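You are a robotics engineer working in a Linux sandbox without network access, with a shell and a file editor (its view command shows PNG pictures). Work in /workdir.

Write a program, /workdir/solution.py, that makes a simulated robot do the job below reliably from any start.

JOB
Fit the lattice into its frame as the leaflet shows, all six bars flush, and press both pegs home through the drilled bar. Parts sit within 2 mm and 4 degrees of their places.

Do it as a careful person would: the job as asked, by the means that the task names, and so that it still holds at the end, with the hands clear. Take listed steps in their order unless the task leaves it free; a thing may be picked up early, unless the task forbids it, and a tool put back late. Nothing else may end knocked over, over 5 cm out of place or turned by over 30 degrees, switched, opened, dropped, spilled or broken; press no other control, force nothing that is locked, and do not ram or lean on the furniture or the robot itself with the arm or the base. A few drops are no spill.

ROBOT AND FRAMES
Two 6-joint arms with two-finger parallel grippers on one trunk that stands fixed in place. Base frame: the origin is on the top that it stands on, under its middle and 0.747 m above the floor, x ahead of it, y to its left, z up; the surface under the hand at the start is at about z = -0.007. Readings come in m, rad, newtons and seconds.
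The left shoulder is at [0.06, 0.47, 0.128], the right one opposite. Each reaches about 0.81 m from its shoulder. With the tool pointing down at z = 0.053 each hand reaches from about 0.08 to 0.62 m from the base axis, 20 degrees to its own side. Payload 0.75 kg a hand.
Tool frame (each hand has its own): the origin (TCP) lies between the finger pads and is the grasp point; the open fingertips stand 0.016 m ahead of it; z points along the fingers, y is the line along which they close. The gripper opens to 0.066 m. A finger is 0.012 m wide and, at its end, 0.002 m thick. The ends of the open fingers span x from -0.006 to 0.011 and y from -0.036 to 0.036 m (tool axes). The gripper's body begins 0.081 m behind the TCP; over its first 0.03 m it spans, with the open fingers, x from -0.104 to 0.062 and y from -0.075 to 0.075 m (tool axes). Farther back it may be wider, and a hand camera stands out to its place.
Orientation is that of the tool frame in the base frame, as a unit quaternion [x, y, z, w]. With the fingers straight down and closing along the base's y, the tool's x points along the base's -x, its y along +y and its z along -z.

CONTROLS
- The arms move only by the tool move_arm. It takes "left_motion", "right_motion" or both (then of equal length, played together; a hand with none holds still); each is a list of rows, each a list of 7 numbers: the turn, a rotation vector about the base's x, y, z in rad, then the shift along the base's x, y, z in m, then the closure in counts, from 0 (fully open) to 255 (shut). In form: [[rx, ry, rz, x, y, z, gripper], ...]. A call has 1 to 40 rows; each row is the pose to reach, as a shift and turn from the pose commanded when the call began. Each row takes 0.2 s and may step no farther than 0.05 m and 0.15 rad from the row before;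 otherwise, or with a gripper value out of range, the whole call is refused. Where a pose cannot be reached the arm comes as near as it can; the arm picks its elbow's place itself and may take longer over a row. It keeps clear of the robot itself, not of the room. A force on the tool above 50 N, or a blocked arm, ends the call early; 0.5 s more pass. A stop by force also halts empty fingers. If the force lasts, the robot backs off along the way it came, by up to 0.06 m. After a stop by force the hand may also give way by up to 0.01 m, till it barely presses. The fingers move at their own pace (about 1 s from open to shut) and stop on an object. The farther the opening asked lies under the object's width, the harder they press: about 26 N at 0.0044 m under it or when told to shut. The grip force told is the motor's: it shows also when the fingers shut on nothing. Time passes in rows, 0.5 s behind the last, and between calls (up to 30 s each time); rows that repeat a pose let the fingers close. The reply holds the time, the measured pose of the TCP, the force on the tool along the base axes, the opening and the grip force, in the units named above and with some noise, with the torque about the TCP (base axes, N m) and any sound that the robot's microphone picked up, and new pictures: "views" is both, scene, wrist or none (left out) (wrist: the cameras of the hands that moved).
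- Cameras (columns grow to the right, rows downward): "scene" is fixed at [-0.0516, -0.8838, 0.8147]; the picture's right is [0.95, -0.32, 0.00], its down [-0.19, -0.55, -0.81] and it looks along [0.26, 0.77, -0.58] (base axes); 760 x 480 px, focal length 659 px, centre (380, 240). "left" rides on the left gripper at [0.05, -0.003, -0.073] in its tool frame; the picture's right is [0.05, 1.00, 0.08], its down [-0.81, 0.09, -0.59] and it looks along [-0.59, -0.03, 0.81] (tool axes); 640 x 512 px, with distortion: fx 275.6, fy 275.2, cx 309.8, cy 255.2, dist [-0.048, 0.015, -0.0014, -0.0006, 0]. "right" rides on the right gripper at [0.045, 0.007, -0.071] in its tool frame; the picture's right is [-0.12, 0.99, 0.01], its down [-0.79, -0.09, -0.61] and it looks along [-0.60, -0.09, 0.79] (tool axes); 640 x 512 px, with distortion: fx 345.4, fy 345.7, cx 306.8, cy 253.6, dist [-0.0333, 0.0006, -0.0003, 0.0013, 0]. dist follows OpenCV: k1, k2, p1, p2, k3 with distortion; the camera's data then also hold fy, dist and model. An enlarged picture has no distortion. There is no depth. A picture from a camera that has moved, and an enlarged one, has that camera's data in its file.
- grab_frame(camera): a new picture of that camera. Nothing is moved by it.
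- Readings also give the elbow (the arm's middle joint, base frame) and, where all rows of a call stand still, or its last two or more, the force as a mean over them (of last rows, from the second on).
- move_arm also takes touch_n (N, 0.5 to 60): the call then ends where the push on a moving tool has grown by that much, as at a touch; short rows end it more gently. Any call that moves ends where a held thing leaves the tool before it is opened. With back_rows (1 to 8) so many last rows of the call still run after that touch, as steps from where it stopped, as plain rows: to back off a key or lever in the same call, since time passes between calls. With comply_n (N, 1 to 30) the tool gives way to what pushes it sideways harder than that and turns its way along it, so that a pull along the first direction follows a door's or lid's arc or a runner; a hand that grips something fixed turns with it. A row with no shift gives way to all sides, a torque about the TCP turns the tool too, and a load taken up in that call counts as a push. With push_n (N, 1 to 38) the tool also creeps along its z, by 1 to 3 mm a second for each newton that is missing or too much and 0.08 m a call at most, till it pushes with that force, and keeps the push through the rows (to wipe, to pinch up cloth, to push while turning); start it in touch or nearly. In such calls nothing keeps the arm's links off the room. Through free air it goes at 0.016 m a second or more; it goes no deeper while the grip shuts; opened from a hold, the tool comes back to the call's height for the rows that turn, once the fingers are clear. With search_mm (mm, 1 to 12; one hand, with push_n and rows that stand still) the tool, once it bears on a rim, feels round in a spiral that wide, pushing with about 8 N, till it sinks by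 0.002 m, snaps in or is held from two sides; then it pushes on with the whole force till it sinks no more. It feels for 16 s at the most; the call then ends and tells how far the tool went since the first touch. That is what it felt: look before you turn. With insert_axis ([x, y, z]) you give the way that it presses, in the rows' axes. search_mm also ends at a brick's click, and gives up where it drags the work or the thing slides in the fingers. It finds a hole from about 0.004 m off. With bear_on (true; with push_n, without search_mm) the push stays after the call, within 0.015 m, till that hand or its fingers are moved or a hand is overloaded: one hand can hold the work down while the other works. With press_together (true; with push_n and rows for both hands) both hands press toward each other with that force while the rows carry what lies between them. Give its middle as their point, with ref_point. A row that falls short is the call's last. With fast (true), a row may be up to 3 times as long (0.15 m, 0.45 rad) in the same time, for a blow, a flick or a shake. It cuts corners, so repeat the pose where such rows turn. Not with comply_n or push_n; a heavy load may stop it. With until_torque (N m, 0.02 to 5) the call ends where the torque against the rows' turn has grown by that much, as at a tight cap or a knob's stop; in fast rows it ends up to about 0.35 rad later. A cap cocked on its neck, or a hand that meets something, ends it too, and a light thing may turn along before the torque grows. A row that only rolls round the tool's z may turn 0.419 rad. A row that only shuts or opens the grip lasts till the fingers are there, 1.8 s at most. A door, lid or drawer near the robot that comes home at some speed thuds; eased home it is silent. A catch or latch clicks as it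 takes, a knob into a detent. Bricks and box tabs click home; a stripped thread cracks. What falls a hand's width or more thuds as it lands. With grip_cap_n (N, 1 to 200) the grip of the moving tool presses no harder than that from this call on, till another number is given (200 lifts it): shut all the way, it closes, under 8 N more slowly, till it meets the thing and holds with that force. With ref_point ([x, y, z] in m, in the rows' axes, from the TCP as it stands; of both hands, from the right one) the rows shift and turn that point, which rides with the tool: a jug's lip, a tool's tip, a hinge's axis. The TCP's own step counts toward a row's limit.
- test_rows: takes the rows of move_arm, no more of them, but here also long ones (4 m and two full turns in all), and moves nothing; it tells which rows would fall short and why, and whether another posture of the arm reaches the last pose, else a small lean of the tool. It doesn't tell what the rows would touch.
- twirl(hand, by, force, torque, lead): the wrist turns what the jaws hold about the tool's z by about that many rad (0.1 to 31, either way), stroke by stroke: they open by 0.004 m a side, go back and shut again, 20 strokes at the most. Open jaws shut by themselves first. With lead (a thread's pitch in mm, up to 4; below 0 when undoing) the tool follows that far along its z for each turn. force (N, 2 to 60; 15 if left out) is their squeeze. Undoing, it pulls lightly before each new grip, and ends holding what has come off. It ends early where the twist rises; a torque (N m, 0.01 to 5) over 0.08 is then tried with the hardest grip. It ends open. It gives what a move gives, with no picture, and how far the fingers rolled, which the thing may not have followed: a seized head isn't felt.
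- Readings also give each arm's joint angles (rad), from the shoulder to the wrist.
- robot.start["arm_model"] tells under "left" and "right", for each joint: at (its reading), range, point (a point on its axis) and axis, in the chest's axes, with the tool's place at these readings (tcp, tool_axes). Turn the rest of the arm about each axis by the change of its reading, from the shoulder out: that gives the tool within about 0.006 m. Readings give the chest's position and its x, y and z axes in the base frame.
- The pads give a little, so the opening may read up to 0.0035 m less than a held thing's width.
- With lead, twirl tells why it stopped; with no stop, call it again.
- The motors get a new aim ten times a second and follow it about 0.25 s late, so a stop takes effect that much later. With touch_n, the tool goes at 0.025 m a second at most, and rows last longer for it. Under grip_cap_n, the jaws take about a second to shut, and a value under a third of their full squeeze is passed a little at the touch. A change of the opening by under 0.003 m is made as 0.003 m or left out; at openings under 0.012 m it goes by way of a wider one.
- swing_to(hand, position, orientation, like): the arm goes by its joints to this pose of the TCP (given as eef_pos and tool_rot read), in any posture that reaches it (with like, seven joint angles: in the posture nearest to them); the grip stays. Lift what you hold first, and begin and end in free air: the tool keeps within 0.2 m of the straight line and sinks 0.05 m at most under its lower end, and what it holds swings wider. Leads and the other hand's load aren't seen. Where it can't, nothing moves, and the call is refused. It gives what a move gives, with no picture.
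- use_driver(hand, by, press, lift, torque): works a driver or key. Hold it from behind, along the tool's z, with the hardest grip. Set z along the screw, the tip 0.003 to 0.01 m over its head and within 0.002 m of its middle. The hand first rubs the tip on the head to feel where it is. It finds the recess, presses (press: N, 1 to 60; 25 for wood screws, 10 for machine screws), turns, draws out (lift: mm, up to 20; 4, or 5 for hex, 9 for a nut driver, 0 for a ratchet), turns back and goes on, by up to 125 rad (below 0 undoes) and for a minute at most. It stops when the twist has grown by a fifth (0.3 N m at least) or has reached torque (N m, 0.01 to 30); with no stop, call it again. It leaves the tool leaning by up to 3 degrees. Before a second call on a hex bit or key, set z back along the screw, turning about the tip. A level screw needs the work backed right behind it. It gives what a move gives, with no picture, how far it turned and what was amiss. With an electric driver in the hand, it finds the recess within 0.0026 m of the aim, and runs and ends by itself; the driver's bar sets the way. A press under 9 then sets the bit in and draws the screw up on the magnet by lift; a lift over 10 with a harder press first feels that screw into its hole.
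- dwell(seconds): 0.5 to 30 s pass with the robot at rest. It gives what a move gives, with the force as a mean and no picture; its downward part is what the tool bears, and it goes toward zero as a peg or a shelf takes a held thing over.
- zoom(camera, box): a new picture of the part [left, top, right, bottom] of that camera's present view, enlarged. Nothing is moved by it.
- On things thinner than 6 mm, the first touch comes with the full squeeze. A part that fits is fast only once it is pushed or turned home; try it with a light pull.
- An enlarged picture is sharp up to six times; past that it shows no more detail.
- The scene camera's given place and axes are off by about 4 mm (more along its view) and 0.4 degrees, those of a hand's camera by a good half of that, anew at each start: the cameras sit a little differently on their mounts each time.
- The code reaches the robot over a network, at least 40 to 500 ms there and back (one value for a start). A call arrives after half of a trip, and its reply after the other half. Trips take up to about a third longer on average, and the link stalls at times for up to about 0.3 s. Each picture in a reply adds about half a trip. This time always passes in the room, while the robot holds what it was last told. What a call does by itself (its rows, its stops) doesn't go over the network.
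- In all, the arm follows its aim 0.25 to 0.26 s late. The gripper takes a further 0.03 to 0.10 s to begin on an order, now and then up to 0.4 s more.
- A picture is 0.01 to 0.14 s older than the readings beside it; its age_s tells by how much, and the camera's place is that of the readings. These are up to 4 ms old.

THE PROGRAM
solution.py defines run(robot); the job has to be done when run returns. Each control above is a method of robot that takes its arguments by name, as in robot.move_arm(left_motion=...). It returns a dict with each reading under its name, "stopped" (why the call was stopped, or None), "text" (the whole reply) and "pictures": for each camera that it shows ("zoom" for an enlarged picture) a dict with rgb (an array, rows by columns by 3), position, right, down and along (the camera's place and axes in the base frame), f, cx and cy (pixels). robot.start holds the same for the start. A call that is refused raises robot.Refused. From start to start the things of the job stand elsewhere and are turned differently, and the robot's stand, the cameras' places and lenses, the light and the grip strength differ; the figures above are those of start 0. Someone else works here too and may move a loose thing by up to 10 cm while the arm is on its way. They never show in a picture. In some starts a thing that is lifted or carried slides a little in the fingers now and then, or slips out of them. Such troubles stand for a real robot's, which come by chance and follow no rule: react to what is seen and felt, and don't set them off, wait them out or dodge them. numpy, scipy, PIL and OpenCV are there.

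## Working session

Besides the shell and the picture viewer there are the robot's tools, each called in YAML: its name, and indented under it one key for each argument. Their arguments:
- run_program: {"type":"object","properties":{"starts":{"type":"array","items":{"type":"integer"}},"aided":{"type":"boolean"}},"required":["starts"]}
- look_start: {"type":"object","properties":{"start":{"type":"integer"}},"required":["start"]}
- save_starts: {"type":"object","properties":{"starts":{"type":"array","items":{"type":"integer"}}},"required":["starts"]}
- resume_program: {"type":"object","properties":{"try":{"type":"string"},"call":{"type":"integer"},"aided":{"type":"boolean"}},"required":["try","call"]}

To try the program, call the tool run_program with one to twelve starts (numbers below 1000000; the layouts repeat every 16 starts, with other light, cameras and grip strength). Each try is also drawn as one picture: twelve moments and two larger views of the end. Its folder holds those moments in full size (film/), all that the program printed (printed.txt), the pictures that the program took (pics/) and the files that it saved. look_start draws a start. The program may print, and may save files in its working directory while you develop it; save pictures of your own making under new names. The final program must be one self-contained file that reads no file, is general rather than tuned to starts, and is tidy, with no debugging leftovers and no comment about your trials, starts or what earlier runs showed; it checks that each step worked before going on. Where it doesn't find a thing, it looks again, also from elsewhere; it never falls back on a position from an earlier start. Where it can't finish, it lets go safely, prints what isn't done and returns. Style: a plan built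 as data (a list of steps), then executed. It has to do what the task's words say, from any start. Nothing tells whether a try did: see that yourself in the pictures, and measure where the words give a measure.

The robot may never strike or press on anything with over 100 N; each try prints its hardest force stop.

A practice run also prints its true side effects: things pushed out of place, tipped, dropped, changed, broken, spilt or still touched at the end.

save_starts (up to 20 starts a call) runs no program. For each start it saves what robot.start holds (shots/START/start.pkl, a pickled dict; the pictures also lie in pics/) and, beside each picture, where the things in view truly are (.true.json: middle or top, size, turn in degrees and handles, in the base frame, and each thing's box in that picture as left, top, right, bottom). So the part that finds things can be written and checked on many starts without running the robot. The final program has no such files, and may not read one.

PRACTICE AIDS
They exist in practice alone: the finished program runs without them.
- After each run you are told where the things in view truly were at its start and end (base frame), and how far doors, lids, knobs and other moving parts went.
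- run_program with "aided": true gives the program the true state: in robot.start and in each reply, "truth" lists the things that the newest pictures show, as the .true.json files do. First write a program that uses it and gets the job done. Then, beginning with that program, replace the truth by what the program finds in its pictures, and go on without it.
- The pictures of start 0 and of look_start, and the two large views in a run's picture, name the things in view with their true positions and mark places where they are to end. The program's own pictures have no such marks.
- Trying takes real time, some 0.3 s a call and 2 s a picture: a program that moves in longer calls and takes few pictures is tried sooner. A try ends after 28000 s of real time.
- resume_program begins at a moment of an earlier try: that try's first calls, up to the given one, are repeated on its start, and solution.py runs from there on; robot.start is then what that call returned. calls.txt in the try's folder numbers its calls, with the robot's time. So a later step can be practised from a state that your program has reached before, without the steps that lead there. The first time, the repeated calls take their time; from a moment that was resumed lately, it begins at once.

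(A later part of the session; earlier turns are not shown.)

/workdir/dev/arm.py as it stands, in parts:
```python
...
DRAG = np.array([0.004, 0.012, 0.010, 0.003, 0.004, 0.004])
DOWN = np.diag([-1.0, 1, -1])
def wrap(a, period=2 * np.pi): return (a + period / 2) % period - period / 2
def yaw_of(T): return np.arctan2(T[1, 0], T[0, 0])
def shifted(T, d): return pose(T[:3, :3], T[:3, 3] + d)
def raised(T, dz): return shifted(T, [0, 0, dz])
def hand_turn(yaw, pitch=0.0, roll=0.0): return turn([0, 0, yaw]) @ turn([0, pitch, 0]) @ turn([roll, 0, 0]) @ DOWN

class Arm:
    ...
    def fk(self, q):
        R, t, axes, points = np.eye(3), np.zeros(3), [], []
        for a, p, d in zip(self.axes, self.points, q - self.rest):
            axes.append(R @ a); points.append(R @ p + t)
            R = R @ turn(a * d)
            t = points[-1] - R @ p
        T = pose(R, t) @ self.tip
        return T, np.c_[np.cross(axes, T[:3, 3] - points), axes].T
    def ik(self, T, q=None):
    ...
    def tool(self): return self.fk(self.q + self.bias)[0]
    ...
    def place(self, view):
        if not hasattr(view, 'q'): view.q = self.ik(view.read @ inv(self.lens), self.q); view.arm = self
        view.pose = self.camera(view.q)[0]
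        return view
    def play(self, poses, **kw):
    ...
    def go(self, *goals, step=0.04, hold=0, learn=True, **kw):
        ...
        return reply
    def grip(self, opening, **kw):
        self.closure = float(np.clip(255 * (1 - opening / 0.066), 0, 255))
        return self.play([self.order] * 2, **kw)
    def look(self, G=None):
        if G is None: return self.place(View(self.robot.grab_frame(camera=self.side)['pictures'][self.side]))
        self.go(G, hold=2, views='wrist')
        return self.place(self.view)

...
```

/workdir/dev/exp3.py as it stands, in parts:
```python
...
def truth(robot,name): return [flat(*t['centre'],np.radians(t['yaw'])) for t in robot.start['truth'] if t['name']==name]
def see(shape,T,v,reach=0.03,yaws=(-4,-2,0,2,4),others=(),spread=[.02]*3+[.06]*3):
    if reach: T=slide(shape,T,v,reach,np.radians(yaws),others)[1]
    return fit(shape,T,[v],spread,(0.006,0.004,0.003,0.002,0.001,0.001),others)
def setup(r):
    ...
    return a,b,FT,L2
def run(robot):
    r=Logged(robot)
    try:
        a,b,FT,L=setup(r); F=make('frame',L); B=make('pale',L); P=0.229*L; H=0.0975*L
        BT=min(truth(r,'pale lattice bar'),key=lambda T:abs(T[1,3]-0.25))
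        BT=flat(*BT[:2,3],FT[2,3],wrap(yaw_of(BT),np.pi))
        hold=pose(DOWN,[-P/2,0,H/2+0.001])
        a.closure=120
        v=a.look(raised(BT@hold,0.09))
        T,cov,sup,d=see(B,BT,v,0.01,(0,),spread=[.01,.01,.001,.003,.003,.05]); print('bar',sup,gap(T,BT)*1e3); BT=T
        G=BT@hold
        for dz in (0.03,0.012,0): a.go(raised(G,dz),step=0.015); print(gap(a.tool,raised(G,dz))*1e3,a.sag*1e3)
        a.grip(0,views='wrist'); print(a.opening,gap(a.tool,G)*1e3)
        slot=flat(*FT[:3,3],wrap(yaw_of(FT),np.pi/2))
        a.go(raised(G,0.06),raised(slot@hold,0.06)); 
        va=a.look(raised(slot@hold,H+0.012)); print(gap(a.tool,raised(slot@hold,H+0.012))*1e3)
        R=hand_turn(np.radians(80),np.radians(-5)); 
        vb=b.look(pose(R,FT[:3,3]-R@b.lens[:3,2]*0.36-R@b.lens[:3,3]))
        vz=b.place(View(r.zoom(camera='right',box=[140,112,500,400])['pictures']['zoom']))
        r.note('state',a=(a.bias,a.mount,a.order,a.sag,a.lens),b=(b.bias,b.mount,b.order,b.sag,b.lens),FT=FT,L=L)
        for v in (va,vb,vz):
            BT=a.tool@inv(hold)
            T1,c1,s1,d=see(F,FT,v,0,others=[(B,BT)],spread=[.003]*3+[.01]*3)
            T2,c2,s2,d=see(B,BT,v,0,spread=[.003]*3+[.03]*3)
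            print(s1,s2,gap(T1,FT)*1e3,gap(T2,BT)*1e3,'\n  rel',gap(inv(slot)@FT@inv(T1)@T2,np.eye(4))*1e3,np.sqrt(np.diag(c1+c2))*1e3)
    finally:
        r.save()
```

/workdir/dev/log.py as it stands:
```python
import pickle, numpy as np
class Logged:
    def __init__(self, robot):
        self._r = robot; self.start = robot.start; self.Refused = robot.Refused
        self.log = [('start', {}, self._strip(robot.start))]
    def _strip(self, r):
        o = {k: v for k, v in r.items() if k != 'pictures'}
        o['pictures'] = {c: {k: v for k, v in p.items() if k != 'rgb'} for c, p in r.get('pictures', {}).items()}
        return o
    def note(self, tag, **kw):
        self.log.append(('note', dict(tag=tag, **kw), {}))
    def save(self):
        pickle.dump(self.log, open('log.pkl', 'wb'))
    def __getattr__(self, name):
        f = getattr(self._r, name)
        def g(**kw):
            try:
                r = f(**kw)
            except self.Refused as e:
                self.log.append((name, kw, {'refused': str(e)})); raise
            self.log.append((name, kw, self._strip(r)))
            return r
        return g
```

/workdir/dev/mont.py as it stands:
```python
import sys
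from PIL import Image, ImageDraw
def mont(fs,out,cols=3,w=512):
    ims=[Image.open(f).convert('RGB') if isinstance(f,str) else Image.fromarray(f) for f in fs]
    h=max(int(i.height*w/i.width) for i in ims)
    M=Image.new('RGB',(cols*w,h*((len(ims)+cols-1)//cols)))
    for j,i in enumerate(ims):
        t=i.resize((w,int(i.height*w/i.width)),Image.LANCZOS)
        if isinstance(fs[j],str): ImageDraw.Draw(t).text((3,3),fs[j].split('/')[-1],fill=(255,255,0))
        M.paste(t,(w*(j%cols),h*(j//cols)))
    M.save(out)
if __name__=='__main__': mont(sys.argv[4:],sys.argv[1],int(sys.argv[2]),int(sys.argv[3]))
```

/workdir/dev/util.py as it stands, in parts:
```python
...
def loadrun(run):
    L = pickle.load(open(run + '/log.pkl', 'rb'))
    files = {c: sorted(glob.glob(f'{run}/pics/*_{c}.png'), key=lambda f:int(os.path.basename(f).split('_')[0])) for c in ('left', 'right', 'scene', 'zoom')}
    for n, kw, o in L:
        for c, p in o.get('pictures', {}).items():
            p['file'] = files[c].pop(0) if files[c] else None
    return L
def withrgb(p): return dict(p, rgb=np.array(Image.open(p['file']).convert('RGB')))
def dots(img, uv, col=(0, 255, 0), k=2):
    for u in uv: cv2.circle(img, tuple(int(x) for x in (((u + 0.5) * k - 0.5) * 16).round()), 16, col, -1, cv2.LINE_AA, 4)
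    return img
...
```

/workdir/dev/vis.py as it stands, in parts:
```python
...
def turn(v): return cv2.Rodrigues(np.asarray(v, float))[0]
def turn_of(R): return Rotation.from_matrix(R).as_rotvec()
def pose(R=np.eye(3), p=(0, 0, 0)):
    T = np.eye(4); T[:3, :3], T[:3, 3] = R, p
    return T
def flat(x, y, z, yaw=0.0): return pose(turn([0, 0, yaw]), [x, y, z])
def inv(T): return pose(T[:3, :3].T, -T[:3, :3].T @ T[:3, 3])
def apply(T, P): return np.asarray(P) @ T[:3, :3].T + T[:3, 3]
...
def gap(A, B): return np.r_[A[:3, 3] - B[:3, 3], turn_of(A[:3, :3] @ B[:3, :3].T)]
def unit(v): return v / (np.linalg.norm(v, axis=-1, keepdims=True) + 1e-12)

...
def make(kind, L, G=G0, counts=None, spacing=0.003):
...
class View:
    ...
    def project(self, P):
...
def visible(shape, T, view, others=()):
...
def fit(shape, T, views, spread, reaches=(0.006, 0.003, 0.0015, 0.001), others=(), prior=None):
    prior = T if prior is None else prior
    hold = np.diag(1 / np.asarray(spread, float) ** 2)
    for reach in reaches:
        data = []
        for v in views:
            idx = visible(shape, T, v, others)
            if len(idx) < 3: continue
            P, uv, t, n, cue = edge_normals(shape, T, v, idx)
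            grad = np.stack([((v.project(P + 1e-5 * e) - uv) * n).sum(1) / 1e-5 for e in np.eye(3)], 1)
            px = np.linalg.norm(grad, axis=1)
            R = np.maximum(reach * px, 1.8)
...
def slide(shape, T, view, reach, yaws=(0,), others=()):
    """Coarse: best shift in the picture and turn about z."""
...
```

View /workdir/v/a.png

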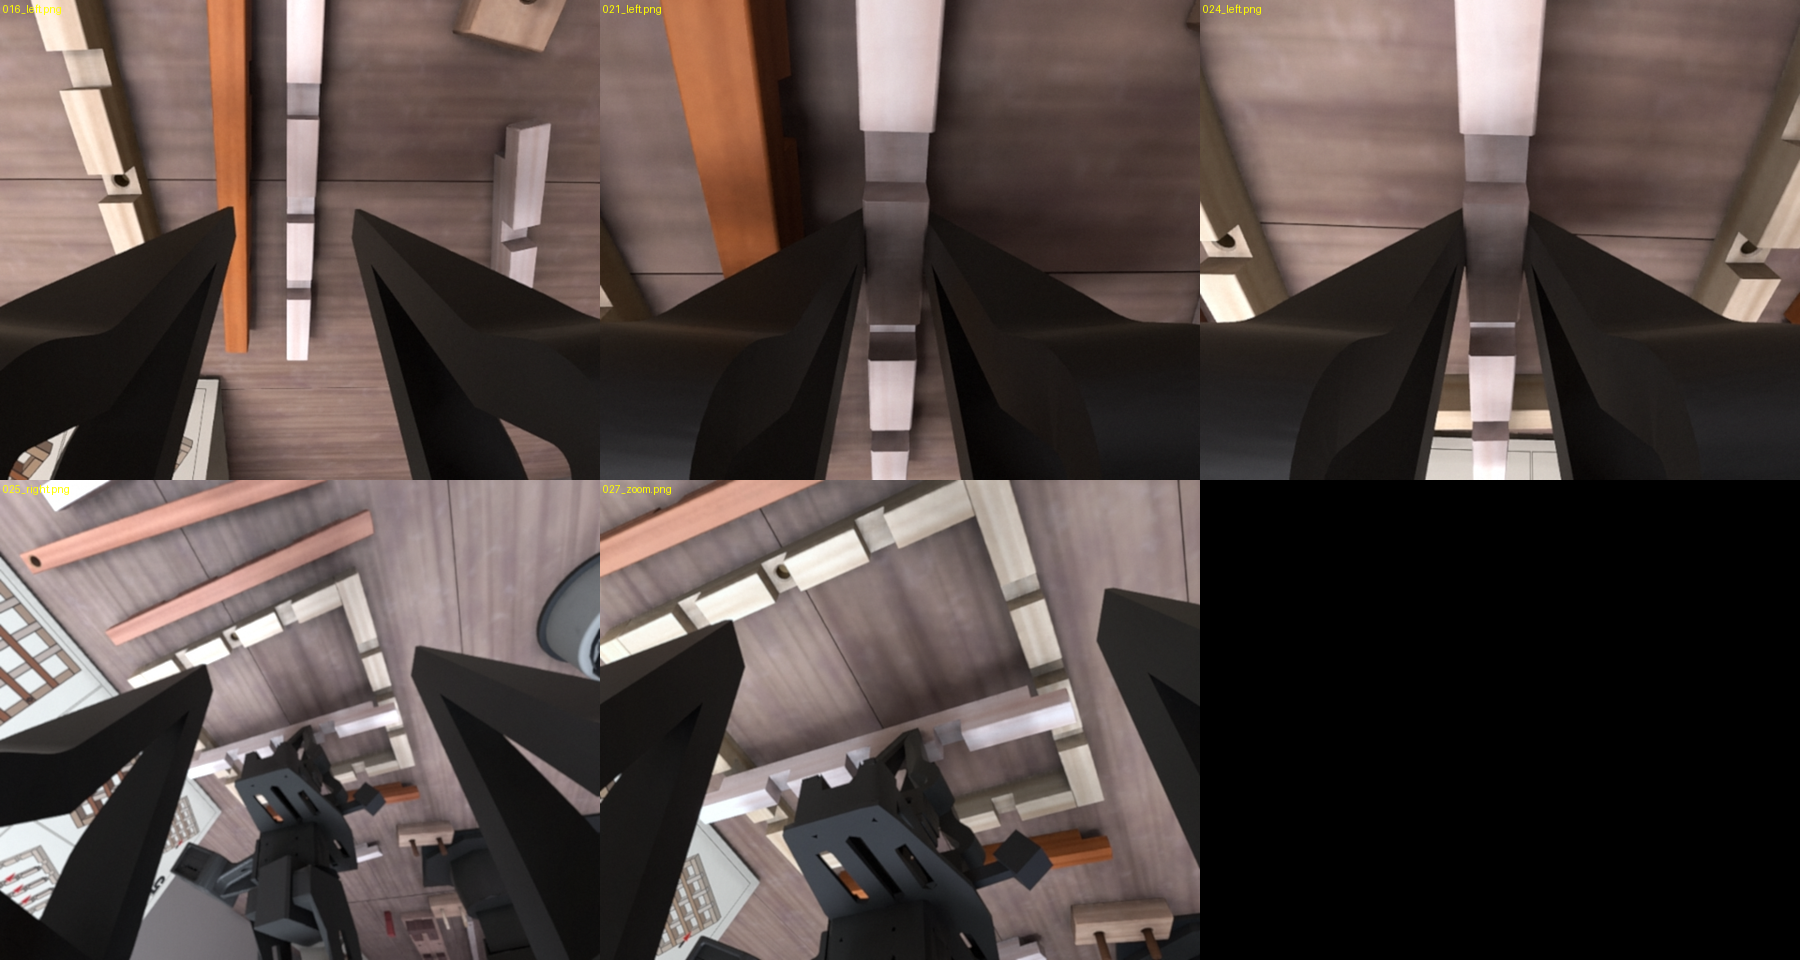

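```bash
cd /workdir && python3 - <<'E'
s=open('dev/exp3.py').read()
i=s.index("def run(robot)")
open('dev/expc.py','w').write(s[:i]+'''
def watch(b,FT,az,elev=45,dist=0.38):
    ray=unit(b.lens[:3,:3]@[0,-0.42,1]); lean=np.arctan2(-ray[0],ray[2])
    R=hand_turn(np.radians(az),-(np.radians(90-elev)-lean))
    return b.look(pose(R,FT[:3,3]-R@ray*dist-R@b.lens[:3,3]))
def zoom(r,b,FT,L):
    uv=b.view.project(apply(FT,np.array(list(itertools.product((-.53*L,.53*L),(-.53*L,.53*L),(0,0.03))))))
    lo,hi=np.maximum(uv.min(0),0),np.minimum(uv.max(0),b.view.size)
    return b.place(View(r.zoom(camera=b.side,box=[int(x) for x in (*lo,*hi)])['pictures']['zoom']))
def pick(r,a,B,BT,hold):
    a.closure=120
    v=a.look(raised(BT@hold,0.09))
    T,cov,sup,d=see(B,BT,v,0.01,(0,),spread=[.01,.01,.001,.003,.003,.05]); print('bar',sup,gap(T,BT)*1e3); BT=T
    G=BT@hold
    for dz in (0.03,0.012,0): a.go(raised(G,dz),step=0.015)
    a.grip(0)
    return G
''')
open('dev/exp4.py','w').write('''
def run(robot):
    r=Logged(robot)
    try:
        a,b,FT,L=setup(r); F=make('frame',L); B=make('pale',L); P=0.229*L; H=0.0975*L
        BT=min(truth(r,'pale lattice bar'),key=lambda T:abs(T[1,3]-0.25))
        BT=flat(*BT[:2,3],FT[2,3],wrap(yaw_of(BT),np.pi))
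        hold=pose(DOWN,[-0.07*L,0,H/2+0.001])
        G=pick(r,a,B,BT,hold)
        slot=flat(*FT[:3,3],wrap(yaw_of(FT),np.pi/2))
        a.go(raised(G,0.06),raised(slot@hold,0.06)); 
        a.go(raised(slot@hold,H+0.012))
        watch(b,FT,85); S=dict(F=FT,hold=hold)
        def meas(tag):
            v=zoom(r,b,FT,L); BT=a.tool@inv(S['hold'])
            T1,c1,s1,d=see(F,S['F'],v,0,others=[(B,BT)],spread=[.003]*3+[.01]*3); S['F']=T1
            if 'F0' not in S: S['F0']=T1
            T2,c2,s2,d=see(B,BT,v,0,spread=[.003]*3+[.03]*3,others=[(F,T1)])
            S['hold']=inv(T2)@a.tool
            rel=inv(slot)@FT@inv(T1)@T2
            print(tag,'%.2f %.2f'%(s1,s2),'frame',(gap(T1,S['F0'])*1e3)[[0,1,5]],'ends',(apply(rel,[[-L/2,0,0],[L/2,0,0]])-[[-L/2,0,0],[L/2,0,0]]).ravel()*1e3,'roll %.0f'%(turn_of(rel[:3,:3])[0]*1e3),'hold',(gap(inv(S['hold']),inv(hold))*1e3).round(1),'F',a.force)
            return rel
        meas('hover'); h0=S['hold'].copy(); h0[:3,:3]=turn([0,-turn_of(h0[:3,:3]@DOWN)[1],0])@h0[:3,:3]
        slot0=S['F0']@inv(FT)@slot
        for dx,dy in ((0.003,0.003),(0.003,0.0012),(0,0)):
            a.go(slot0@flat(dx,dy,H+0.01)@h0,step=0.01); a.go(slot0@flat(dx,dy,H+0.004)@h0,step=0.01); meas('above')
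            for dz in (-0.003,-0.01,-0.02):
                a.go(slot0@flat(dx,dy,H+dz)@h0,step=0.003,learn=False); meas('down')
            if dy>0.002:
                a.go(slot0@flat(dx,dy,H-0.008)@h0,step=0.003,learn=False)
                for k in range(1,7):
                    a.play([shifted(a.order,-slot0[:3,1]*0.0005*i) for i in (1,2,3)]); meas('sweep')
        a.go(slot0@flat(0,0,H+0.01)@h0,step=0.01); meas('up')
    finally:
        r.save()
''')
E
cat dev/log.py dev/vis.py dev/arm.py dev/expc.py dev/exp4.py > solution.py
```

```text
(no output)
```

run_program:
  starts: [7]
  aided: true

```text
start 7: the program ran to its end; ended at 86 s after 61 calls; force stops 0; side effects: lt low1 is still touched; picture: runs/007_start7/film.png
truly, at the start (base frame, m): lattice frame middle [0.317, 0.042, 0.007], turned -82.0 degrees; pale lattice bar middle [0.356, 0.414, 0.007], turned 22.0 degrees; pale lattice bar middle [0.301, 0.257, 0.007], turned 6.0 degrees; pale lattice bar middle [0.295, -0.219, 0.007], turned -176.0 degrees; brown lattice bar middle [0.32, -0.118, 0.007], turned 5.0 degrees; drilled lattice bar middle [0.346, -0.176, 0.007], turned -3.0 degrees; brown lattice bar middle [0.297, 0.219, 0.007], turned -177.0 degrees; dark peg middle [0.145, 0.344, 0.024], turned -48.0 degrees; dark peg middle [0.187, 0.341, 0.024], turned 171.0 degrees; guide bar middle [0.507, -0.47, 0.003], turned -86.0 degrees; brass spacer middle [0.375, -0.306, 0.006], turned -113.0 degrees; short rail blank middle [0.262, -0.575, 0.006], turned -51.0 degrees; drill jig leaflet middle [0.668, -0.511, 0.132], turned -83.0 degrees; peg block middle [0.166, 0.343, 0.006], turned -4.0 degrees; bush block middle [0.412, -0.768, 0.005], turned 7.0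 degrees
truly, at the end (base frame, m): lattice frame middle [0.315, 0.044, 0.007], turned -82.0 degrees; pale lattice bar middle [0.356, 0.414, 0.007], turned 22.0 degrees; pale lattice bar middle [0.316, 0.042, 0.042], turned 9.0 degrees; pale lattice bar middle [0.295, -0.219, 0.007], turned -176.0 degrees; brown lattice bar middle [0.32, -0.118, 0.007], turned 5.0 degrees; drilled lattice bar middle [0.346, -0.176, 0.007], turned -3.0 degrees; brown lattice bar middle [0.297, 0.219, 0.007], turned -177.0 degrees; dark peg middle [0.145, 0.344, 0.024], turned -48.0 degrees; dark peg middle [0.187, 0.341, 0.024], turned 171.0 degrees; lattice leaflet middle [0.591, -0.001, 0.132], turned -86.0 degrees; peg block middle [0.166, 0.343, 0.006], turned -4.0 degrees
6.5  24.9   5.6] F [-1.7  2.1  3.4]
down 0.86 0.93 frame [ 0.5  -0.47  3.99] ends [ 2.8   0.08  6.37  2.72  1.05 12.79] roll 1 hold [ -1.9  -0.    0.9 -54.4 -25.3  -3.2] F [ 0.6 -1.1  4. ]
sweep 0.89 0.94 frame [-0.29  1.47 -2.22] ends [ 3.63 -3.02 16.08  3.47 -1.75 24.93] roll 1 hold [ -2.3   0.2   0.5 -50.1 -38.3   0.8] F [ 2.6 -4.7 -3.9]
sweep 0.89 0.95 frame [-0.3  1.5 -2.1] ends [ 4.09 -2.65 15.85  3.9  -2.34 25.7 ] roll -4 hold [ -2.3   0.8   1.1 -48.4 -40.6   4.7] F [-0.4  2.3 -4.2]
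sweep 0.89 0.94 frame [-0.3   1.47 -2.19] ends [ 4.54 -3.23 17.17  4.32 -3.41 27.68] roll -4 hold [ -2.2   1.    1.1 -47.6 -43.    5. ] F [-0.4  3.6 -3.7]
sweep 0.89 0.94 frame [-0.3   1.46 -2.24] ends [ 5.16 -5.52 19.38  4.95 -4.78 29.52] roll -5 hold [ -2.2   1.    0.9 -52.2 -39.9   1.6] F [-2.   5.3 -4. ]
sweep 0.91 0.95 frame [-0.31  1.45 -2.18] ends [ 5.26 -7.18 21.33  5.01 -7.04 32.56] roll -10 hold [ -2.5   0.8   1.  -51.3 -42.3   4.4] F [-2.7  6.7 -2.7]
sweep 0.93 0.90 frame [-0.31  1.45 -2.2 ] ends [ 5.57 -7.73 22.26  5.25 -8.65 34.88] roll -12 hold [ -2.8   1.3   1.6 -53.6 -46.   11.1] F [-3.9  8.9 -1.4]
above 0.94 0.94 frame [-0.29  1.48 -2.23] ends [ 1.56 -2.32 25.96  1.43 -1.56 34.06] roll 4 hold [ -2.2   0.8   0.8 -53.4 -39.1   1.3] F [-0.4 -0.8  2.2]
down 0.89 0.96 frame [-0.29  1.48 -2.2 ] ends [ 3.4  -0.66 17.38  3.18  0.6  27.76] roll 10 hold [ -2.    0.5   0.5 -49.5 -37.7   0.7] F [ 1.3 -1.9  2.6]
down 0.87 0.94 frame [-0.05  0.9  -4.21] ends [ 2.66 -2.33 11.72  2.45  0.95 21.65] roll 7 hold [ -2.   -0.1   0.3 -50.7 -38.7  -3.7] F [ 0.8 -1.3  2.9]
down 0.86 0.95 frame [ 0.33 -0.34 -6.45] ends [ 2.82 -2.07 11.15  2.8   1.25 12.28] roll -7 hold [ -2.1   0.4   1.4 -43.2  -3.7  -0.5] F [ 1.8 -2.7 13.5]
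above 0.94 0.94 frame [-0.22  1.63  2.04] ends [-1.01 -1.83 30.03 -1.08 -1.24 24.15] roll 4 hold [ -2.    0.4   3.1 -54.2  21.1   4.2] F [ 1.9 -2.2  2.2]
down 0.91 0.95 frame [-0.21  1.61  2.01] ends [-0.77 -1.23 23.71 -0.82 -2.11 18.81] roll 1 hold [ -1.9   0.4   3.2 -51.1  23.2   1.8] F [ 0.9 -2.   2.7]
down 0.87 0.94 frame [-0.89  1.44  0.91] ends [ 0.62 -2.57 17.84  0.53 -2.72 11.46] roll -4 hold [ -2.1   0.6   3.7 -46.3  28.8   1.5] F [-1.1 -0.1  3. ]
down 0.86 0.93 frame [-0.64  1.09  0.63] ends [ 0.58 -3.11 10.6   0.58 -3.   11.32] roll -20 hold [ -1.8   0.6   3.1 -40.6   3.4   1. ] F [ 3.5 -2.5 12.5]
up 0.96 0.92 frame [-1.58  1.13 -1.1 ] ends [ 1.15 -1.02 34.61  1.15  0.   34.63] roll 10 hold [ -2.3   0.8   2.4 -51.8   2.3   0.7] F [ 0.7  1.5 -4.8]
```

```bash
cd /workdir && head -9 runs/007_start7/printed.txt; F=($(ls runs/007_start7/pics/*zoom.png)); python3 dev/mont.py v/a.png 3 640 ${F[0]} ${F[4]} ${F[5]} ${F[14]} ${F[18]} $(ls runs/007_start7/pics/*right.png | tail -1)
```

```text
L 0.24926323775125148 frame [318.26  44.81   8.17] -81.398966671852 [0.8  0.73 1.6  0.38 0.08 0.57 0.46 0.62]
[  3.1   -0.21  -2.   -24.72   1.88  -0.16] [-2.31 -0.42  3.98 -1.41 -0.58  0.05] [-18.9   -0.75   2.48  58.57 -15.26 -46.86] [ 1.87  0.24 -0.54  1.64  2.2  -0.49]
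[3.73 5.35 7.03 1.65 4.65 6.6  0.79 0.49 1.67 1.68 1.52 3.97 3.48 7.47 8.39 2.   3.53 6.59 0.95 0.48 1.87 1.96 1.67 3.97 1.71 1.22 1.91 3.56 6.05]
bar 0.9948186528497409 [0.25 2.29 0.79 0.32 0.31 7.19]
hover 0.95 0.93 frame [0. 0. 0.] ends [ 3.68 -0.42 37.44  3.59  0.23 30.98] roll 47 hold [ -2.6   0.7   2.8 -44.8  26.5   2.7] F [ 0.7 -1.   3.3]
above 0.95 0.94 frame [-0.01  0.01  0.04] ends [ 3.32  4.14 31.73  3.26  2.28 26.56] roll 5 hold [ -1.9   0.7   2.5 -51.1  24.9   8.3] F [ 0.2 -0.2 -0.5]
down 0.95 0.92 frame [-0.02  0.06  0.25] ends [ 2.92  1.12 27.11  2.84  1.62 20.65] roll -4 hold [ -1.9   0.6   2.3 -48.2  27.3   3.9] F [-0.2 -1.5  2.8]
down 0.86 0.92 frame [-0.12  0.73  3.37] ends [ 2.98  2.25 17.92  2.9   0.97 11.61] roll 1 hold [ -2.1   0.5   2.6 -46.5  24.9   5.6] F [-1.7  2.1  3.4]
down 0.86 0.93 frame [ 0.5  -0.47  3.99] ends [ 2.8   0.08  6.37  2.72  1.05 12.79] roll 1 hold [ -1.9  -0.    0.9 -54.4 -25.3  -3.2] F [ 0.6 -1.1  4. ]
```

View /workdir/v/a.png

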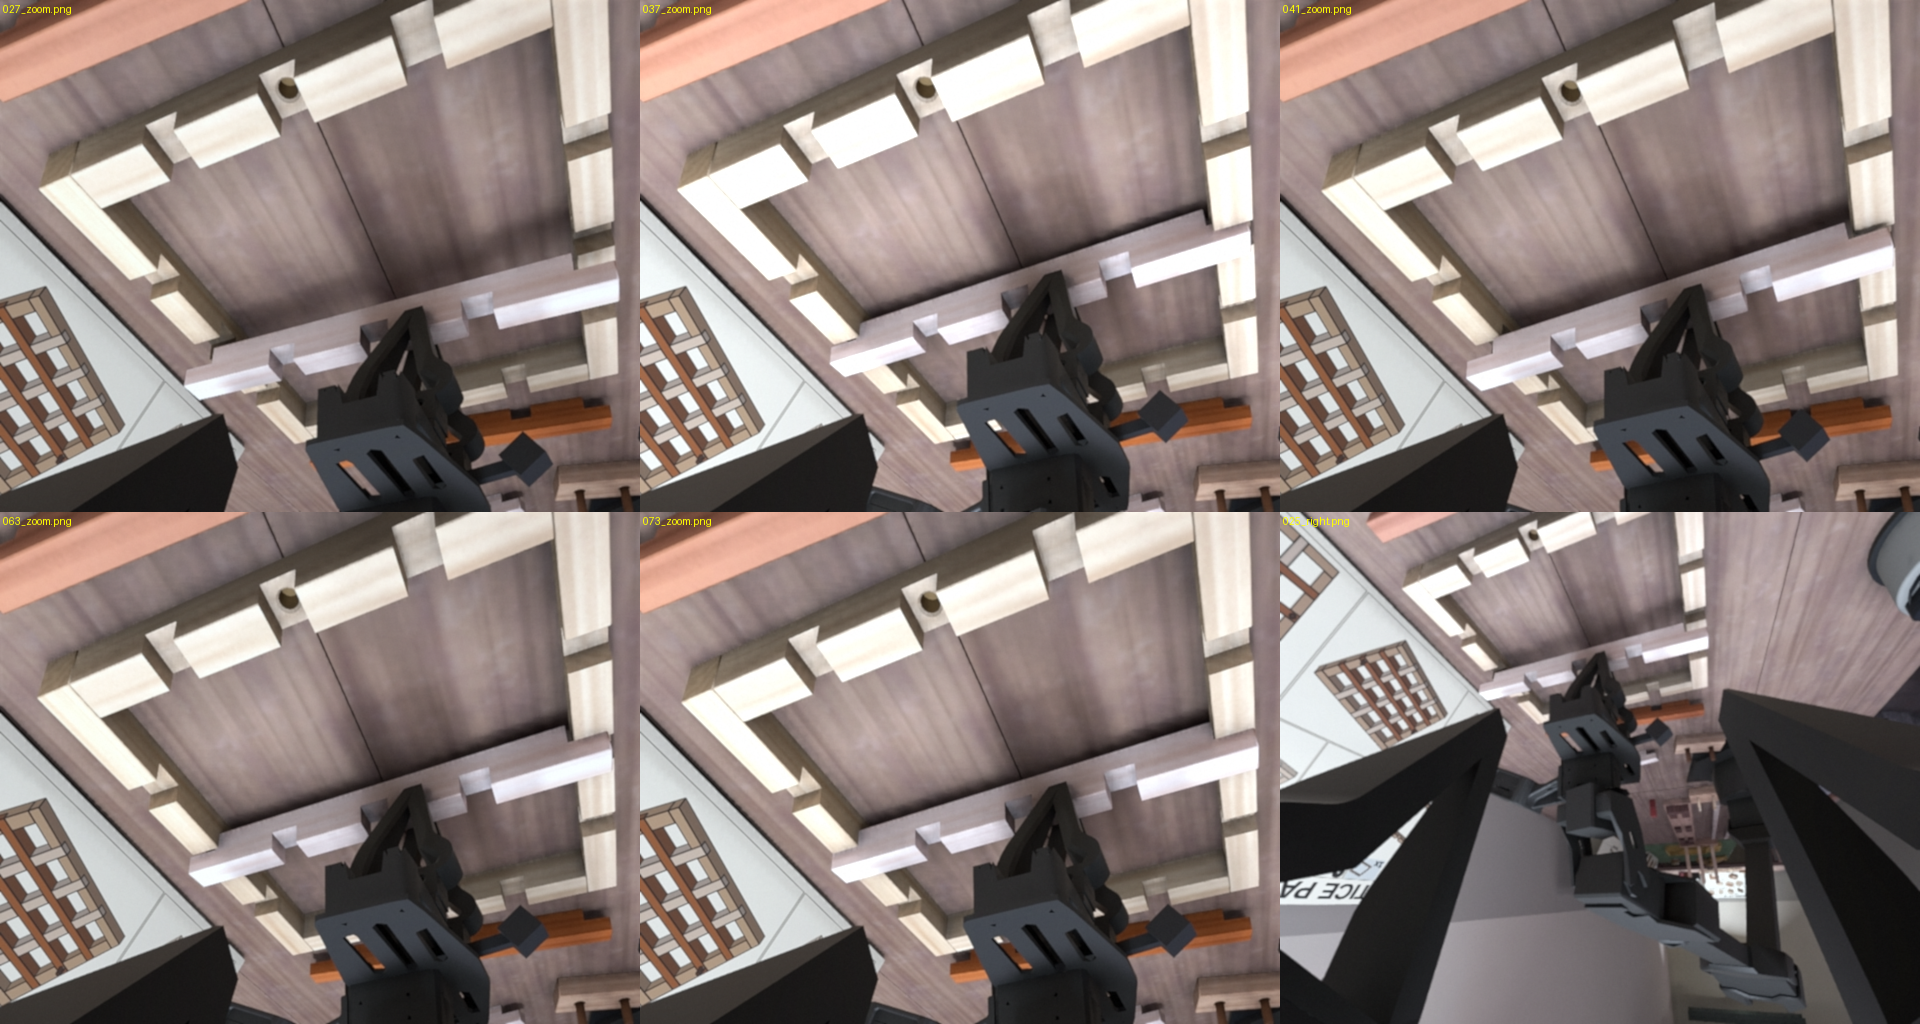

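```bash
cd /workdir && cat > dev/an8.py <<'E'
from vis import *; from util import *; from mont import mont
import sys
Lg=loadrun('runs/007_start7')
Z=[o['pictures']['zoom'] for n,kw,o in Lg if n=='zoom']
TR=[o['truth'] for n,kw,o in Lg if n=='zoom']
L=0.248; F=make('frame',L); B=make('pale',L)
for t in TR: print([(x['centre'],x['yaw'],x['tilt'],x['foot_top_z']) for x in t if x['name']=='lattice frame' or (x['name'].startswith('pale') and x['centre'][2]>0.01)])
v=View(withrgb(Z[0])); T0=flat(0.317,0.042,0.007,np.radians(-82))
T=slide(F,T0,v,0.035,np.radians([-4,-2,0,2,4]))[1]
T,cov,sup,d=fit(F,T,[v],[.02]*3+[.06]*3,(0.008,0.006,0.004,0.003,0.002,0.001,0.001)); v.pose=T0@inv(T)@v.pose
S=flat(0.3205,0.042,0.0415,np.radians(8))
S,cov,sup,d=fit(B,S,[v],[.003]*3+[.03]*3,(0.003,0.002,0.001,0.001)); print(S[:3,3]*1e3,turn_of(turn([0,0,-np.radians(8)])@S[:3,:3])*1e3,sup,d['rms'])
im=dots(big(v,3),v.project(apply(S,B.points[visible(B,S,v)])),k=3)
Image.fromarray(im[700:1300,500:1900]).save('v/a.png')
E
python3 dev/an8.py
```

```text
[([0.317, 0.042, 0.007], -82.0, 0, [-0.005, 0.019]), ([0.32, 0.042, 0.042], 8.0, 2, [0.026, 0.057])]
[([0.317, 0.042, 0.007], -82.0, 0, [-0.005, 0.019]), ([0.319, 0.045, 0.037], 8.0, 3, [0.021, 0.053])]
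[([0.317, 0.043, 0.007], -82.0, 0, [-0.005, 0.019]), ([0.319, 0.043, 0.031], 8.0, 4, [0.015, 0.047])]
[([0.316, 0.043, 0.007], -82.0, 0, [-0.005, 0.019]), ([0.319, 0.044, 0.023], 8.0, 3, [0.007, 0.039])]
[([0.317, 0.042, 0.007], -82.0, 0, [-0.005, 0.019]), ([0.32, 0.042, 0.017], 9.0, 3, [0.001, 0.033])]
[([0.316, 0.044, 0.007], -82.0, 0, [-0.005, 0.019]), ([0.32, 0.041, 0.028], 8.0, 4, [0.011, 0.045])]
[([0.316, 0.044, 0.007], -82.0, 0, [-0.005, 0.019]), ([0.32, 0.041, 0.029], 8.0, 4, [0.012, 0.045])]
[([0.316, 0.044, 0.007], -82.0, 0, [-0.005, 0.019]), ([0.321, 0.04, 0.031], 8.0, 4, [0.014, 0.047])]
[([0.316, 0.044, 0.007], -82.0, 0, [-0.005, 0.019]), ([0.322, 0.038, 0.032], 9.0, 4, [0.015, 0.05])]
[([0.316, 0.044, 0.007], -82.0, 0, [-0.005, 0.019]), ([0.322, 0.036, 0.035], 9.0, 4, [0.018, 0.052])]
[([0.316, 0.044, 0.007], -82.0, 0, [-0.005, 0.019]), ([0.322, 0.035, 0.037], 9.0, 4, [0.02, 0.054])]
[([0.316, 0.044, 0.007], -82.0, 0, [-0.005, 0.019]), ([0.318, 0.041, 0.038], 8.0, 3, [0.022, 0.054])]
[([0.316, 0.044, 0.007], -82.0, 0, [-0.005, 0.019]), ([0.32, 0.044, 0.03], 9.0, 3, [0.013, 0.047])]
[([0.317, 0.043, 0.007], -82.0, 0, [-0.005, 0.019]), ([0.319, 0.043, 0.024], 9.0, 3, [0.007, 0.041])]
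[([0.317, 0.042, 0.007], -82.0, 0, [-0.005, 0.019]), ([0.32, 0.041, 0.019], 9.0, 3, [0.007, 0.032])]
[([0.316, 0.044, 0.007], -82.0, 0, [-0.005, 0.019]), ([0.316, 0.041, 0.035], 9.0, 3, [0.019, 0.051])]
[([0.316, 0.044, 0.007], -82.0, 0, [-0.005, 0.019]), ([0.316, 0.041, 0.029], 8.0, 3, [0.013, 0.044])]
[([0.316, 0.044, 0.007], -82.0, 0, [-0.005, 0.019]), ([0.317, 0.04, 0.022], 8.0, 4, [0.006, 0.038])]
[([0.316, 0.044, 0.007], -82.0, 0, [-0.005, 0.019]), ([0.317, 0.039, 0.019], 8.0, 4, [0.006, 0.032])]
[([0.315, 0.044, 0.007], -82.0, 0, [-0.005, 0.019]), ([0.316, 0.042, 0.042], 9.0, 3, [0.03, 0.055])]
[320.64  42.58  40.87] [46.54 24.77  0.55] 0.9363057324840764 0.4011312661404512
```

View /workdir/v/a.png

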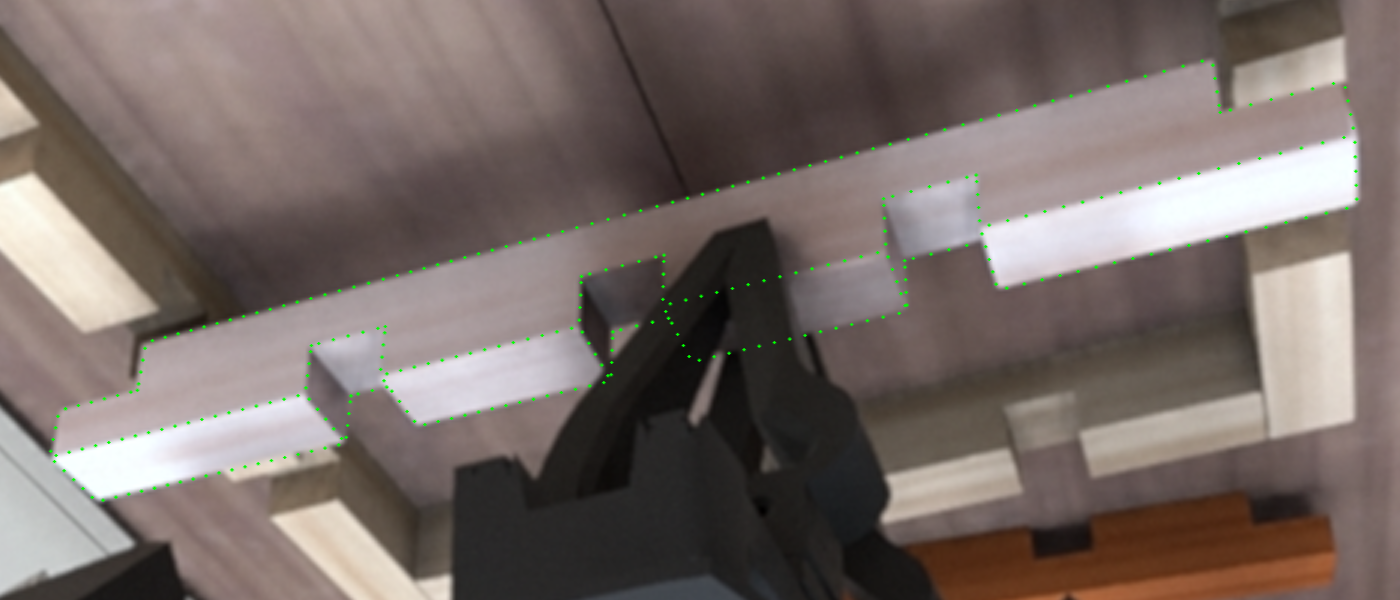

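```bash
cd /workdir && python3 - <<'E'
s=open('dev/vis.py').read()
s=s.replace("    hold = np.diag(1 / np.asarray(spread, float) ** 2)\n","    axes = np.kron(np.eye(2), prior[:3, :3])\n    hold = axes @ np.diag(1 / np.asarray(spread, float) ** 2) @ axes.T\n")
open('dev/vis.py','w').write(s)
s=open('dev/expc.py').read()
s=s.replace("[0,-0.42,1]","[0,-0.36,1]")
open('dev/expc.py','w').write(s)
s=open('dev/arm.py').read()
s=s.replace("    def grip(","""    def trace(self, goals, gain=1.0, **kw):
        poses, last = [], self.q + self.bias
        way = np.clip((self.ik(self.order, self.q) - self.q + self.sag) / DRAG, -1, 1)
        for G in goals:
            q = self.ik(G, last)
            way = np.clip(way + (q - last) / 0.001, -1, 1)
            poses.append(self.fk(q - self.bias - self.sag + gain * DRAG * way)[0]); last = q
        return self.play(poses, **kw)
    def grip(""")
open('dev/arm.py','w').write(s)
open('dev/exp5.py','w').write('''
def run(robot):
    r=Logged(robot)
    try:
        a,b,FT,L=setup(r); F=make('frame',L); B=make('pale',L); P=0.229*L; H=0.0975*L
        BT=min(truth(r,'pale lattice bar'),key=lambda T:abs(T[1,3]-0.25))
        BT=flat(*BT[:2,3],FT[2,3],wrap(yaw_of(BT),np.pi))
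        hold=pose(DOWN,[-0.07*L,0,H/2+0.001])
        G=pick(r,a,B,BT,hold)
        slot=flat(*FT[:3,3],wrap(yaw_of(FT),np.pi/2))
        a.go(raised(G,0.06),raised(slot@hold,0.06)); 
        a.go(raised(slot@hold,H+0.012))
        watch(b,FT,85); S=dict(F=FT,hold=hold)
        def meas(tag):
            v=zoom(r,b,S['F'],L); BT=a.tool@inv(S['hold'])
            T1,c1,s1,d=see(F,S['F'],v,0.01,(-1,0,1),others=[(B,BT)],spread=[.005]*3+[.02]*3); S['F']=T1
            if 'F0' not in S: S['F0']=T1
            T2,c2,s2,d=fit(B,BT,[v],[.003,.002,.003,.002,.05,.01],(0.006,0.004,0.003,0.002,0.001,0.001),others=[(F,T1)],prior=a.tool@inv(hold))
            S['hold']=inv(T2)@a.tool
            rel=inv(slot)@FT@inv(T1)@T2
            if tag: print(tag,'%.2f %.2f'%(s1,s2),'frame',(gap(T1,S['F0'])*1e3)[[0,1,5]].round(1),'ends',((apply(rel,[[-L/2,0,0],[L/2,0,0]])-[[-L/2,0,0],[L/2,0,0]]).T.ravel()*1e3)[1:].round(1),'hold',(gap(inv(S['hold']),inv(hold))*1e3).round(1),'F',a.force)
            return rel
        meas('hover')
        rng=np.random.default_rng(0)
        for trial in range(16):
            mode=trial%4
            if mode==0: dx,dy,dw=rng.uniform(-1,1,3)*[0.002,0.002,0.008]
            h0=S['hold'].copy(); h0[:3,:3]=turn([0,-turn_of(h0[:3,:3]@DOWN)[1],0])@h0[:3,:3]
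            s0=S['F']@inv(FT)@slot@flat(dx,dy,0,dw)
            at=lambda x,y,z,roll=0: s0@flat(x,y,z-H/2)@pose(turn([roll,0,0]))@flat(0,0,H/2)@h0
            height=lambda: (inv(s0)@a.tool@inv(h0))[2,3]
            zs=[]
            a.go(at(0,0,H+0.01),step=0.01); a.go(at(0,0,H+0.004),step=0.01)
            if mode==0:
                for k in range(5):
                    a.trace([at(0,0,height()-d) for d in (0.002,0.004,0.006,0.008)]); zs.append(height())
            else:
                for k in range(8):
                    z=height(); t=np.arange(1,21)/20; tri=np.arcsin(np.sin(2*np.pi*t))*2/np.pi
                    ax=np.array([k%2,1-k%2])*0.004
                    if mode==1: a.trace([at(0,0,z-d) for d in (0.002,0.004,0.006)]+[at(*(ax*s),z-0.006) for s in tri])
                    if mode==2: a.trace([at(0,0,z-d) for d in (0.002,0.004,0.006)]+[at(0.003*np.sin(2*np.pi*s),0.003*np.sin(4*np.pi*s),z-0.006) for s in np.arange(1,33)/32])
                    if mode==3: a.trace([at(0,0,z-d) for d in (0.003,0.006,0.01)]+[at(*(ax*s),z-0.01) for s in tri])
                    zs.append(height())
                    if zs[-1]<0.002: break
            meas('m%d %s %s\\n   '%(mode,np.round(np.array([dx,dy,dw])*1e3,1),np.round(np.array(zs)*1e3,1)))
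            T=a.tool; a.go(raised(T,0.01),raised(T,0.025),step=0.005,learn=False); a.go(at(0,0,H+0.02),step=0.01); meas(None)
    finally:
        r.save()
''')
E
cat dev/log.py dev/vis.py dev/arm.py dev/expc.py dev/exp5.py > solution.py
```

```text
(no output)
```

run_program:
  starts: [7]
  aided: true

```text
start 7: the program ran to its end; ended at 578 s after 199 calls; force stops 0; side effects: lt low1 is still touched; picture: runs/008_start7/film.png
truly, at the start (base frame, m): lattice frame middle [0.317, 0.042, 0.007], turned -82.0 degrees; pale lattice bar middle [0.356, 0.414, 0.007], turned 22.0 degrees; pale lattice bar middle [0.301, 0.257, 0.007], turned 6.0 degrees; pale lattice bar middle [0.295, -0.219, 0.007], turned -176.0 degrees; brown lattice bar middle [0.32, -0.118, 0.007], turned 5.0 degrees; drilled lattice bar middle [0.346, -0.176, 0.007], turned -3.0 degrees; brown lattice bar middle [0.297, 0.219, 0.007], turned -177.0 degrees; dark peg middle [0.145, 0.344, 0.024], turned -48.0 degrees; dark peg middle [0.187, 0.341, 0.024], turned 171.0 degrees; guide bar middle [0.507, -0.47, 0.003], turned -86.0 degrees; brass spacer middle [0.375, -0.306, 0.006], turned -113.0 degrees; short rail blank middle [0.262, -0.575, 0.006], turned -51.0 degrees; drill jig leaflet middle [0.668, -0.511, 0.132], turned -83.0 degrees; peg block middle [0.166, 0.343, 0.006], turned -4.0 degrees; bush block middle [0.412, -0.768, 0.005], turned 7.0 degrees
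truly, at the end (base frame, m): lattice frame middle [0.328, 0.028, 0.007], turned -82.0 degrees; pale lattice bar middle [0.356, 0.414, 0.007], turned 22.0 degrees; pale lattice bar middle [0.328, 0.028, 0.052], turned 8.0 degrees; pale lattice bar middle [0.295, -0.219, 0.007], turned -176.0 degrees; brown lattice bar middle [0.32, -0.118, 0.007], turned 5.0 degrees; drilled lattice bar middle [0.346, -0.176, 0.007], turned -3.0 degrees; brown lattice bar middle [0.297, 0.219, 0.007], turned -177.0 degrees; dark peg middle [0.145, 0.344, 0.024], turned -48.0 degrees; dark peg middle [0.187, 0.341, 0.024], turned 171.0 degrees; lattice leaflet middle [0.591, -0.001, 0.132], turned -86.0 degrees; peg block middle [0.166, 0.343, 0.006], turned -4.0 degrees
.9]
m2 [ 0.5 -0.9 -7.3] [20.8 15.   6.6  0.5]
    0.88 0.72 frame [ 0.  -7.5 -9. ] ends [-0.1  0.5 -0.1  0.7  0.1] hold [-2.2 -0.4  1.6 -0.3  3.1 -0.2] F [  5.3 -11.3  -2.1]
m3 [ 0.5 -0.9 -7.3] [19.6 11.5  0.5]
    0.88 0.70 frame [  0.3  -7.  -11.9] ends [-0.3  0.4  0.1 -0.2  1. ] hold [-2.3 -0.6  1.5 -0.5 -5.4 -0.6] F [  5.3 -11.8  -3.6]
m0 [-1.9  1.3  6.6] [19.9 12.5  8.9  7.8  7.8]
    0.86 0.89 frame [ -0.3  -6.2 -10.1] ends [-2.   0.2  0.1 12.8 -0. ] hold [-2.1 -0.4  2.7 -1.1 51.7  4.6] F [ 2.1 -2.8 14.8]
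m1 [-1.9  1.3  6.6] [20.6 15.2  8.5  7.7  7.6  7.7  7.7  7.7]
    0.86 0.79 frame [ 0.5 -5.1 -1.3] ends [-4.   0.8 -0.5 12.7 -0. ] hold [-1.9 -0.1  2.7 -1.  55.1  0.6] F [-5.4  7.5  4.2]
m2 [-1.9  1.3  6.6] [20.9 13.1  6.5 -0.5]
    0.87 0.70 frame [-3.2 -6.7  3. ] ends [-0.   0.4 -0.1 -0.3  0. ] hold [-2.2 -0.6  1.1 -0.4  2.  -1.1] F [  6.6 -10.9  -1.8]
m3 [-1.9  1.3  6.6] [17.5  8.8  7.6  7.5  7.5  7.4  7.2  7.1]
    0.85 0.70 frame [ -1.1 -11.9  12. ] ends [-2.3 -0.  -0.7 13.   0. ] hold [-2.1 -1.   1.7 -0.9 55.4  0.2] F [-6.1 11.3  8.2]
m0 [0.4 0.9 0.7] [19.3 11.5  6.3  0.6 -0.3]
    0.90 0.71 frame [ -1.2 -13.2  14.4] ends [-0.  -0.2 -0.5 -0.3 -0.1] hold [-2.2 -0.8  0.8 -0.3  4.5  1. ] F [-0.3  0.4 12. ]
m1 [0.4 0.9 0.7] [21.5 17.2 10.8  6.3  0. ]
    0.90 0.70 frame [  1.  -12.9  14.3] ends [ 0.   0.2  0.1 -0.2  0.1] hold [-2.3 -0.7  0.4 -0.4  3.6  0.8] F [  6.2 -11.7  -1.3]
m2 [0.4 0.9 0.7] [20.3 14.8 11.9  6.7  2.3  0.2]
    0.91 0.72 frame [  2.3 -14.4  24.8] ends [-0.2  0.3 -0.6 -0.5  0.1] hold [-2.5 -0.7  0.6 -0.3 -0.6 -0.9] F [  5.3 -10.8  -1. ]
m3 [0.4 0.9 0.7] [14.6  4.7  0.4]
    0.91 0.71 frame [  5.3 -14.7  23.3] ends [ 0.   0.1 -0.1 -0.2  0. ] hold [-2.4 -0.8  0.7 -0.3 12.8 -0.1] F [  6.5 -11.7   1.7]
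m0 [ 1.7  1.3 -8. ] [21.1 14.3  8.8  5.6  5.6]
    0.89 0.91 frame [  5.  -12.8  24.3] ends [ 2.   0.6  0.1 -0.6 13.2] hold [ -2.5  -0.2  -1.   -1.6 -53.3  -4.8] F [ 1.4 -0.9 12.5]
m1 [ 1.7  1.3 -8. ] [22.  17.3 11.5  6.   5.4  5.2  5.3  4.4]
    0.90 0.90 frame [  7.7 -13.4  16.6] ends [ 0.   0.5  0.1 -0.9 11.9] hold [ -2.4  -0.   -0.9  -1.3 -51.1   2.2] F [-6.5  8.5  2.6]
m2 [ 1.7  1.3 -8. ] [20.5 17.6 11.5  5.9  5.1  5.5  5.2  5.4]
    0.90 0.88 frame [ 10.5 -16.6   9.5] ends [ 2.7  0.3  0.7 -0.4 13.2] hold [ -2.5  -0.3  -1.   -1.2 -46.9  -3.3] F [  5.  -11.1   1.8]
m3 [ 1.7  1.3 -8. ] [14.7  6.8 -0.1]
    0.92 0.71 frame [ 12.8 -17.2  -2.3] ends [-0.3  0.3 -0.1 -0.3 -0. ] hold [-2.2 -0.8 -0.5 -0.4 -3.  -1.1] F [  5.9 -11.6  -0.4]
```

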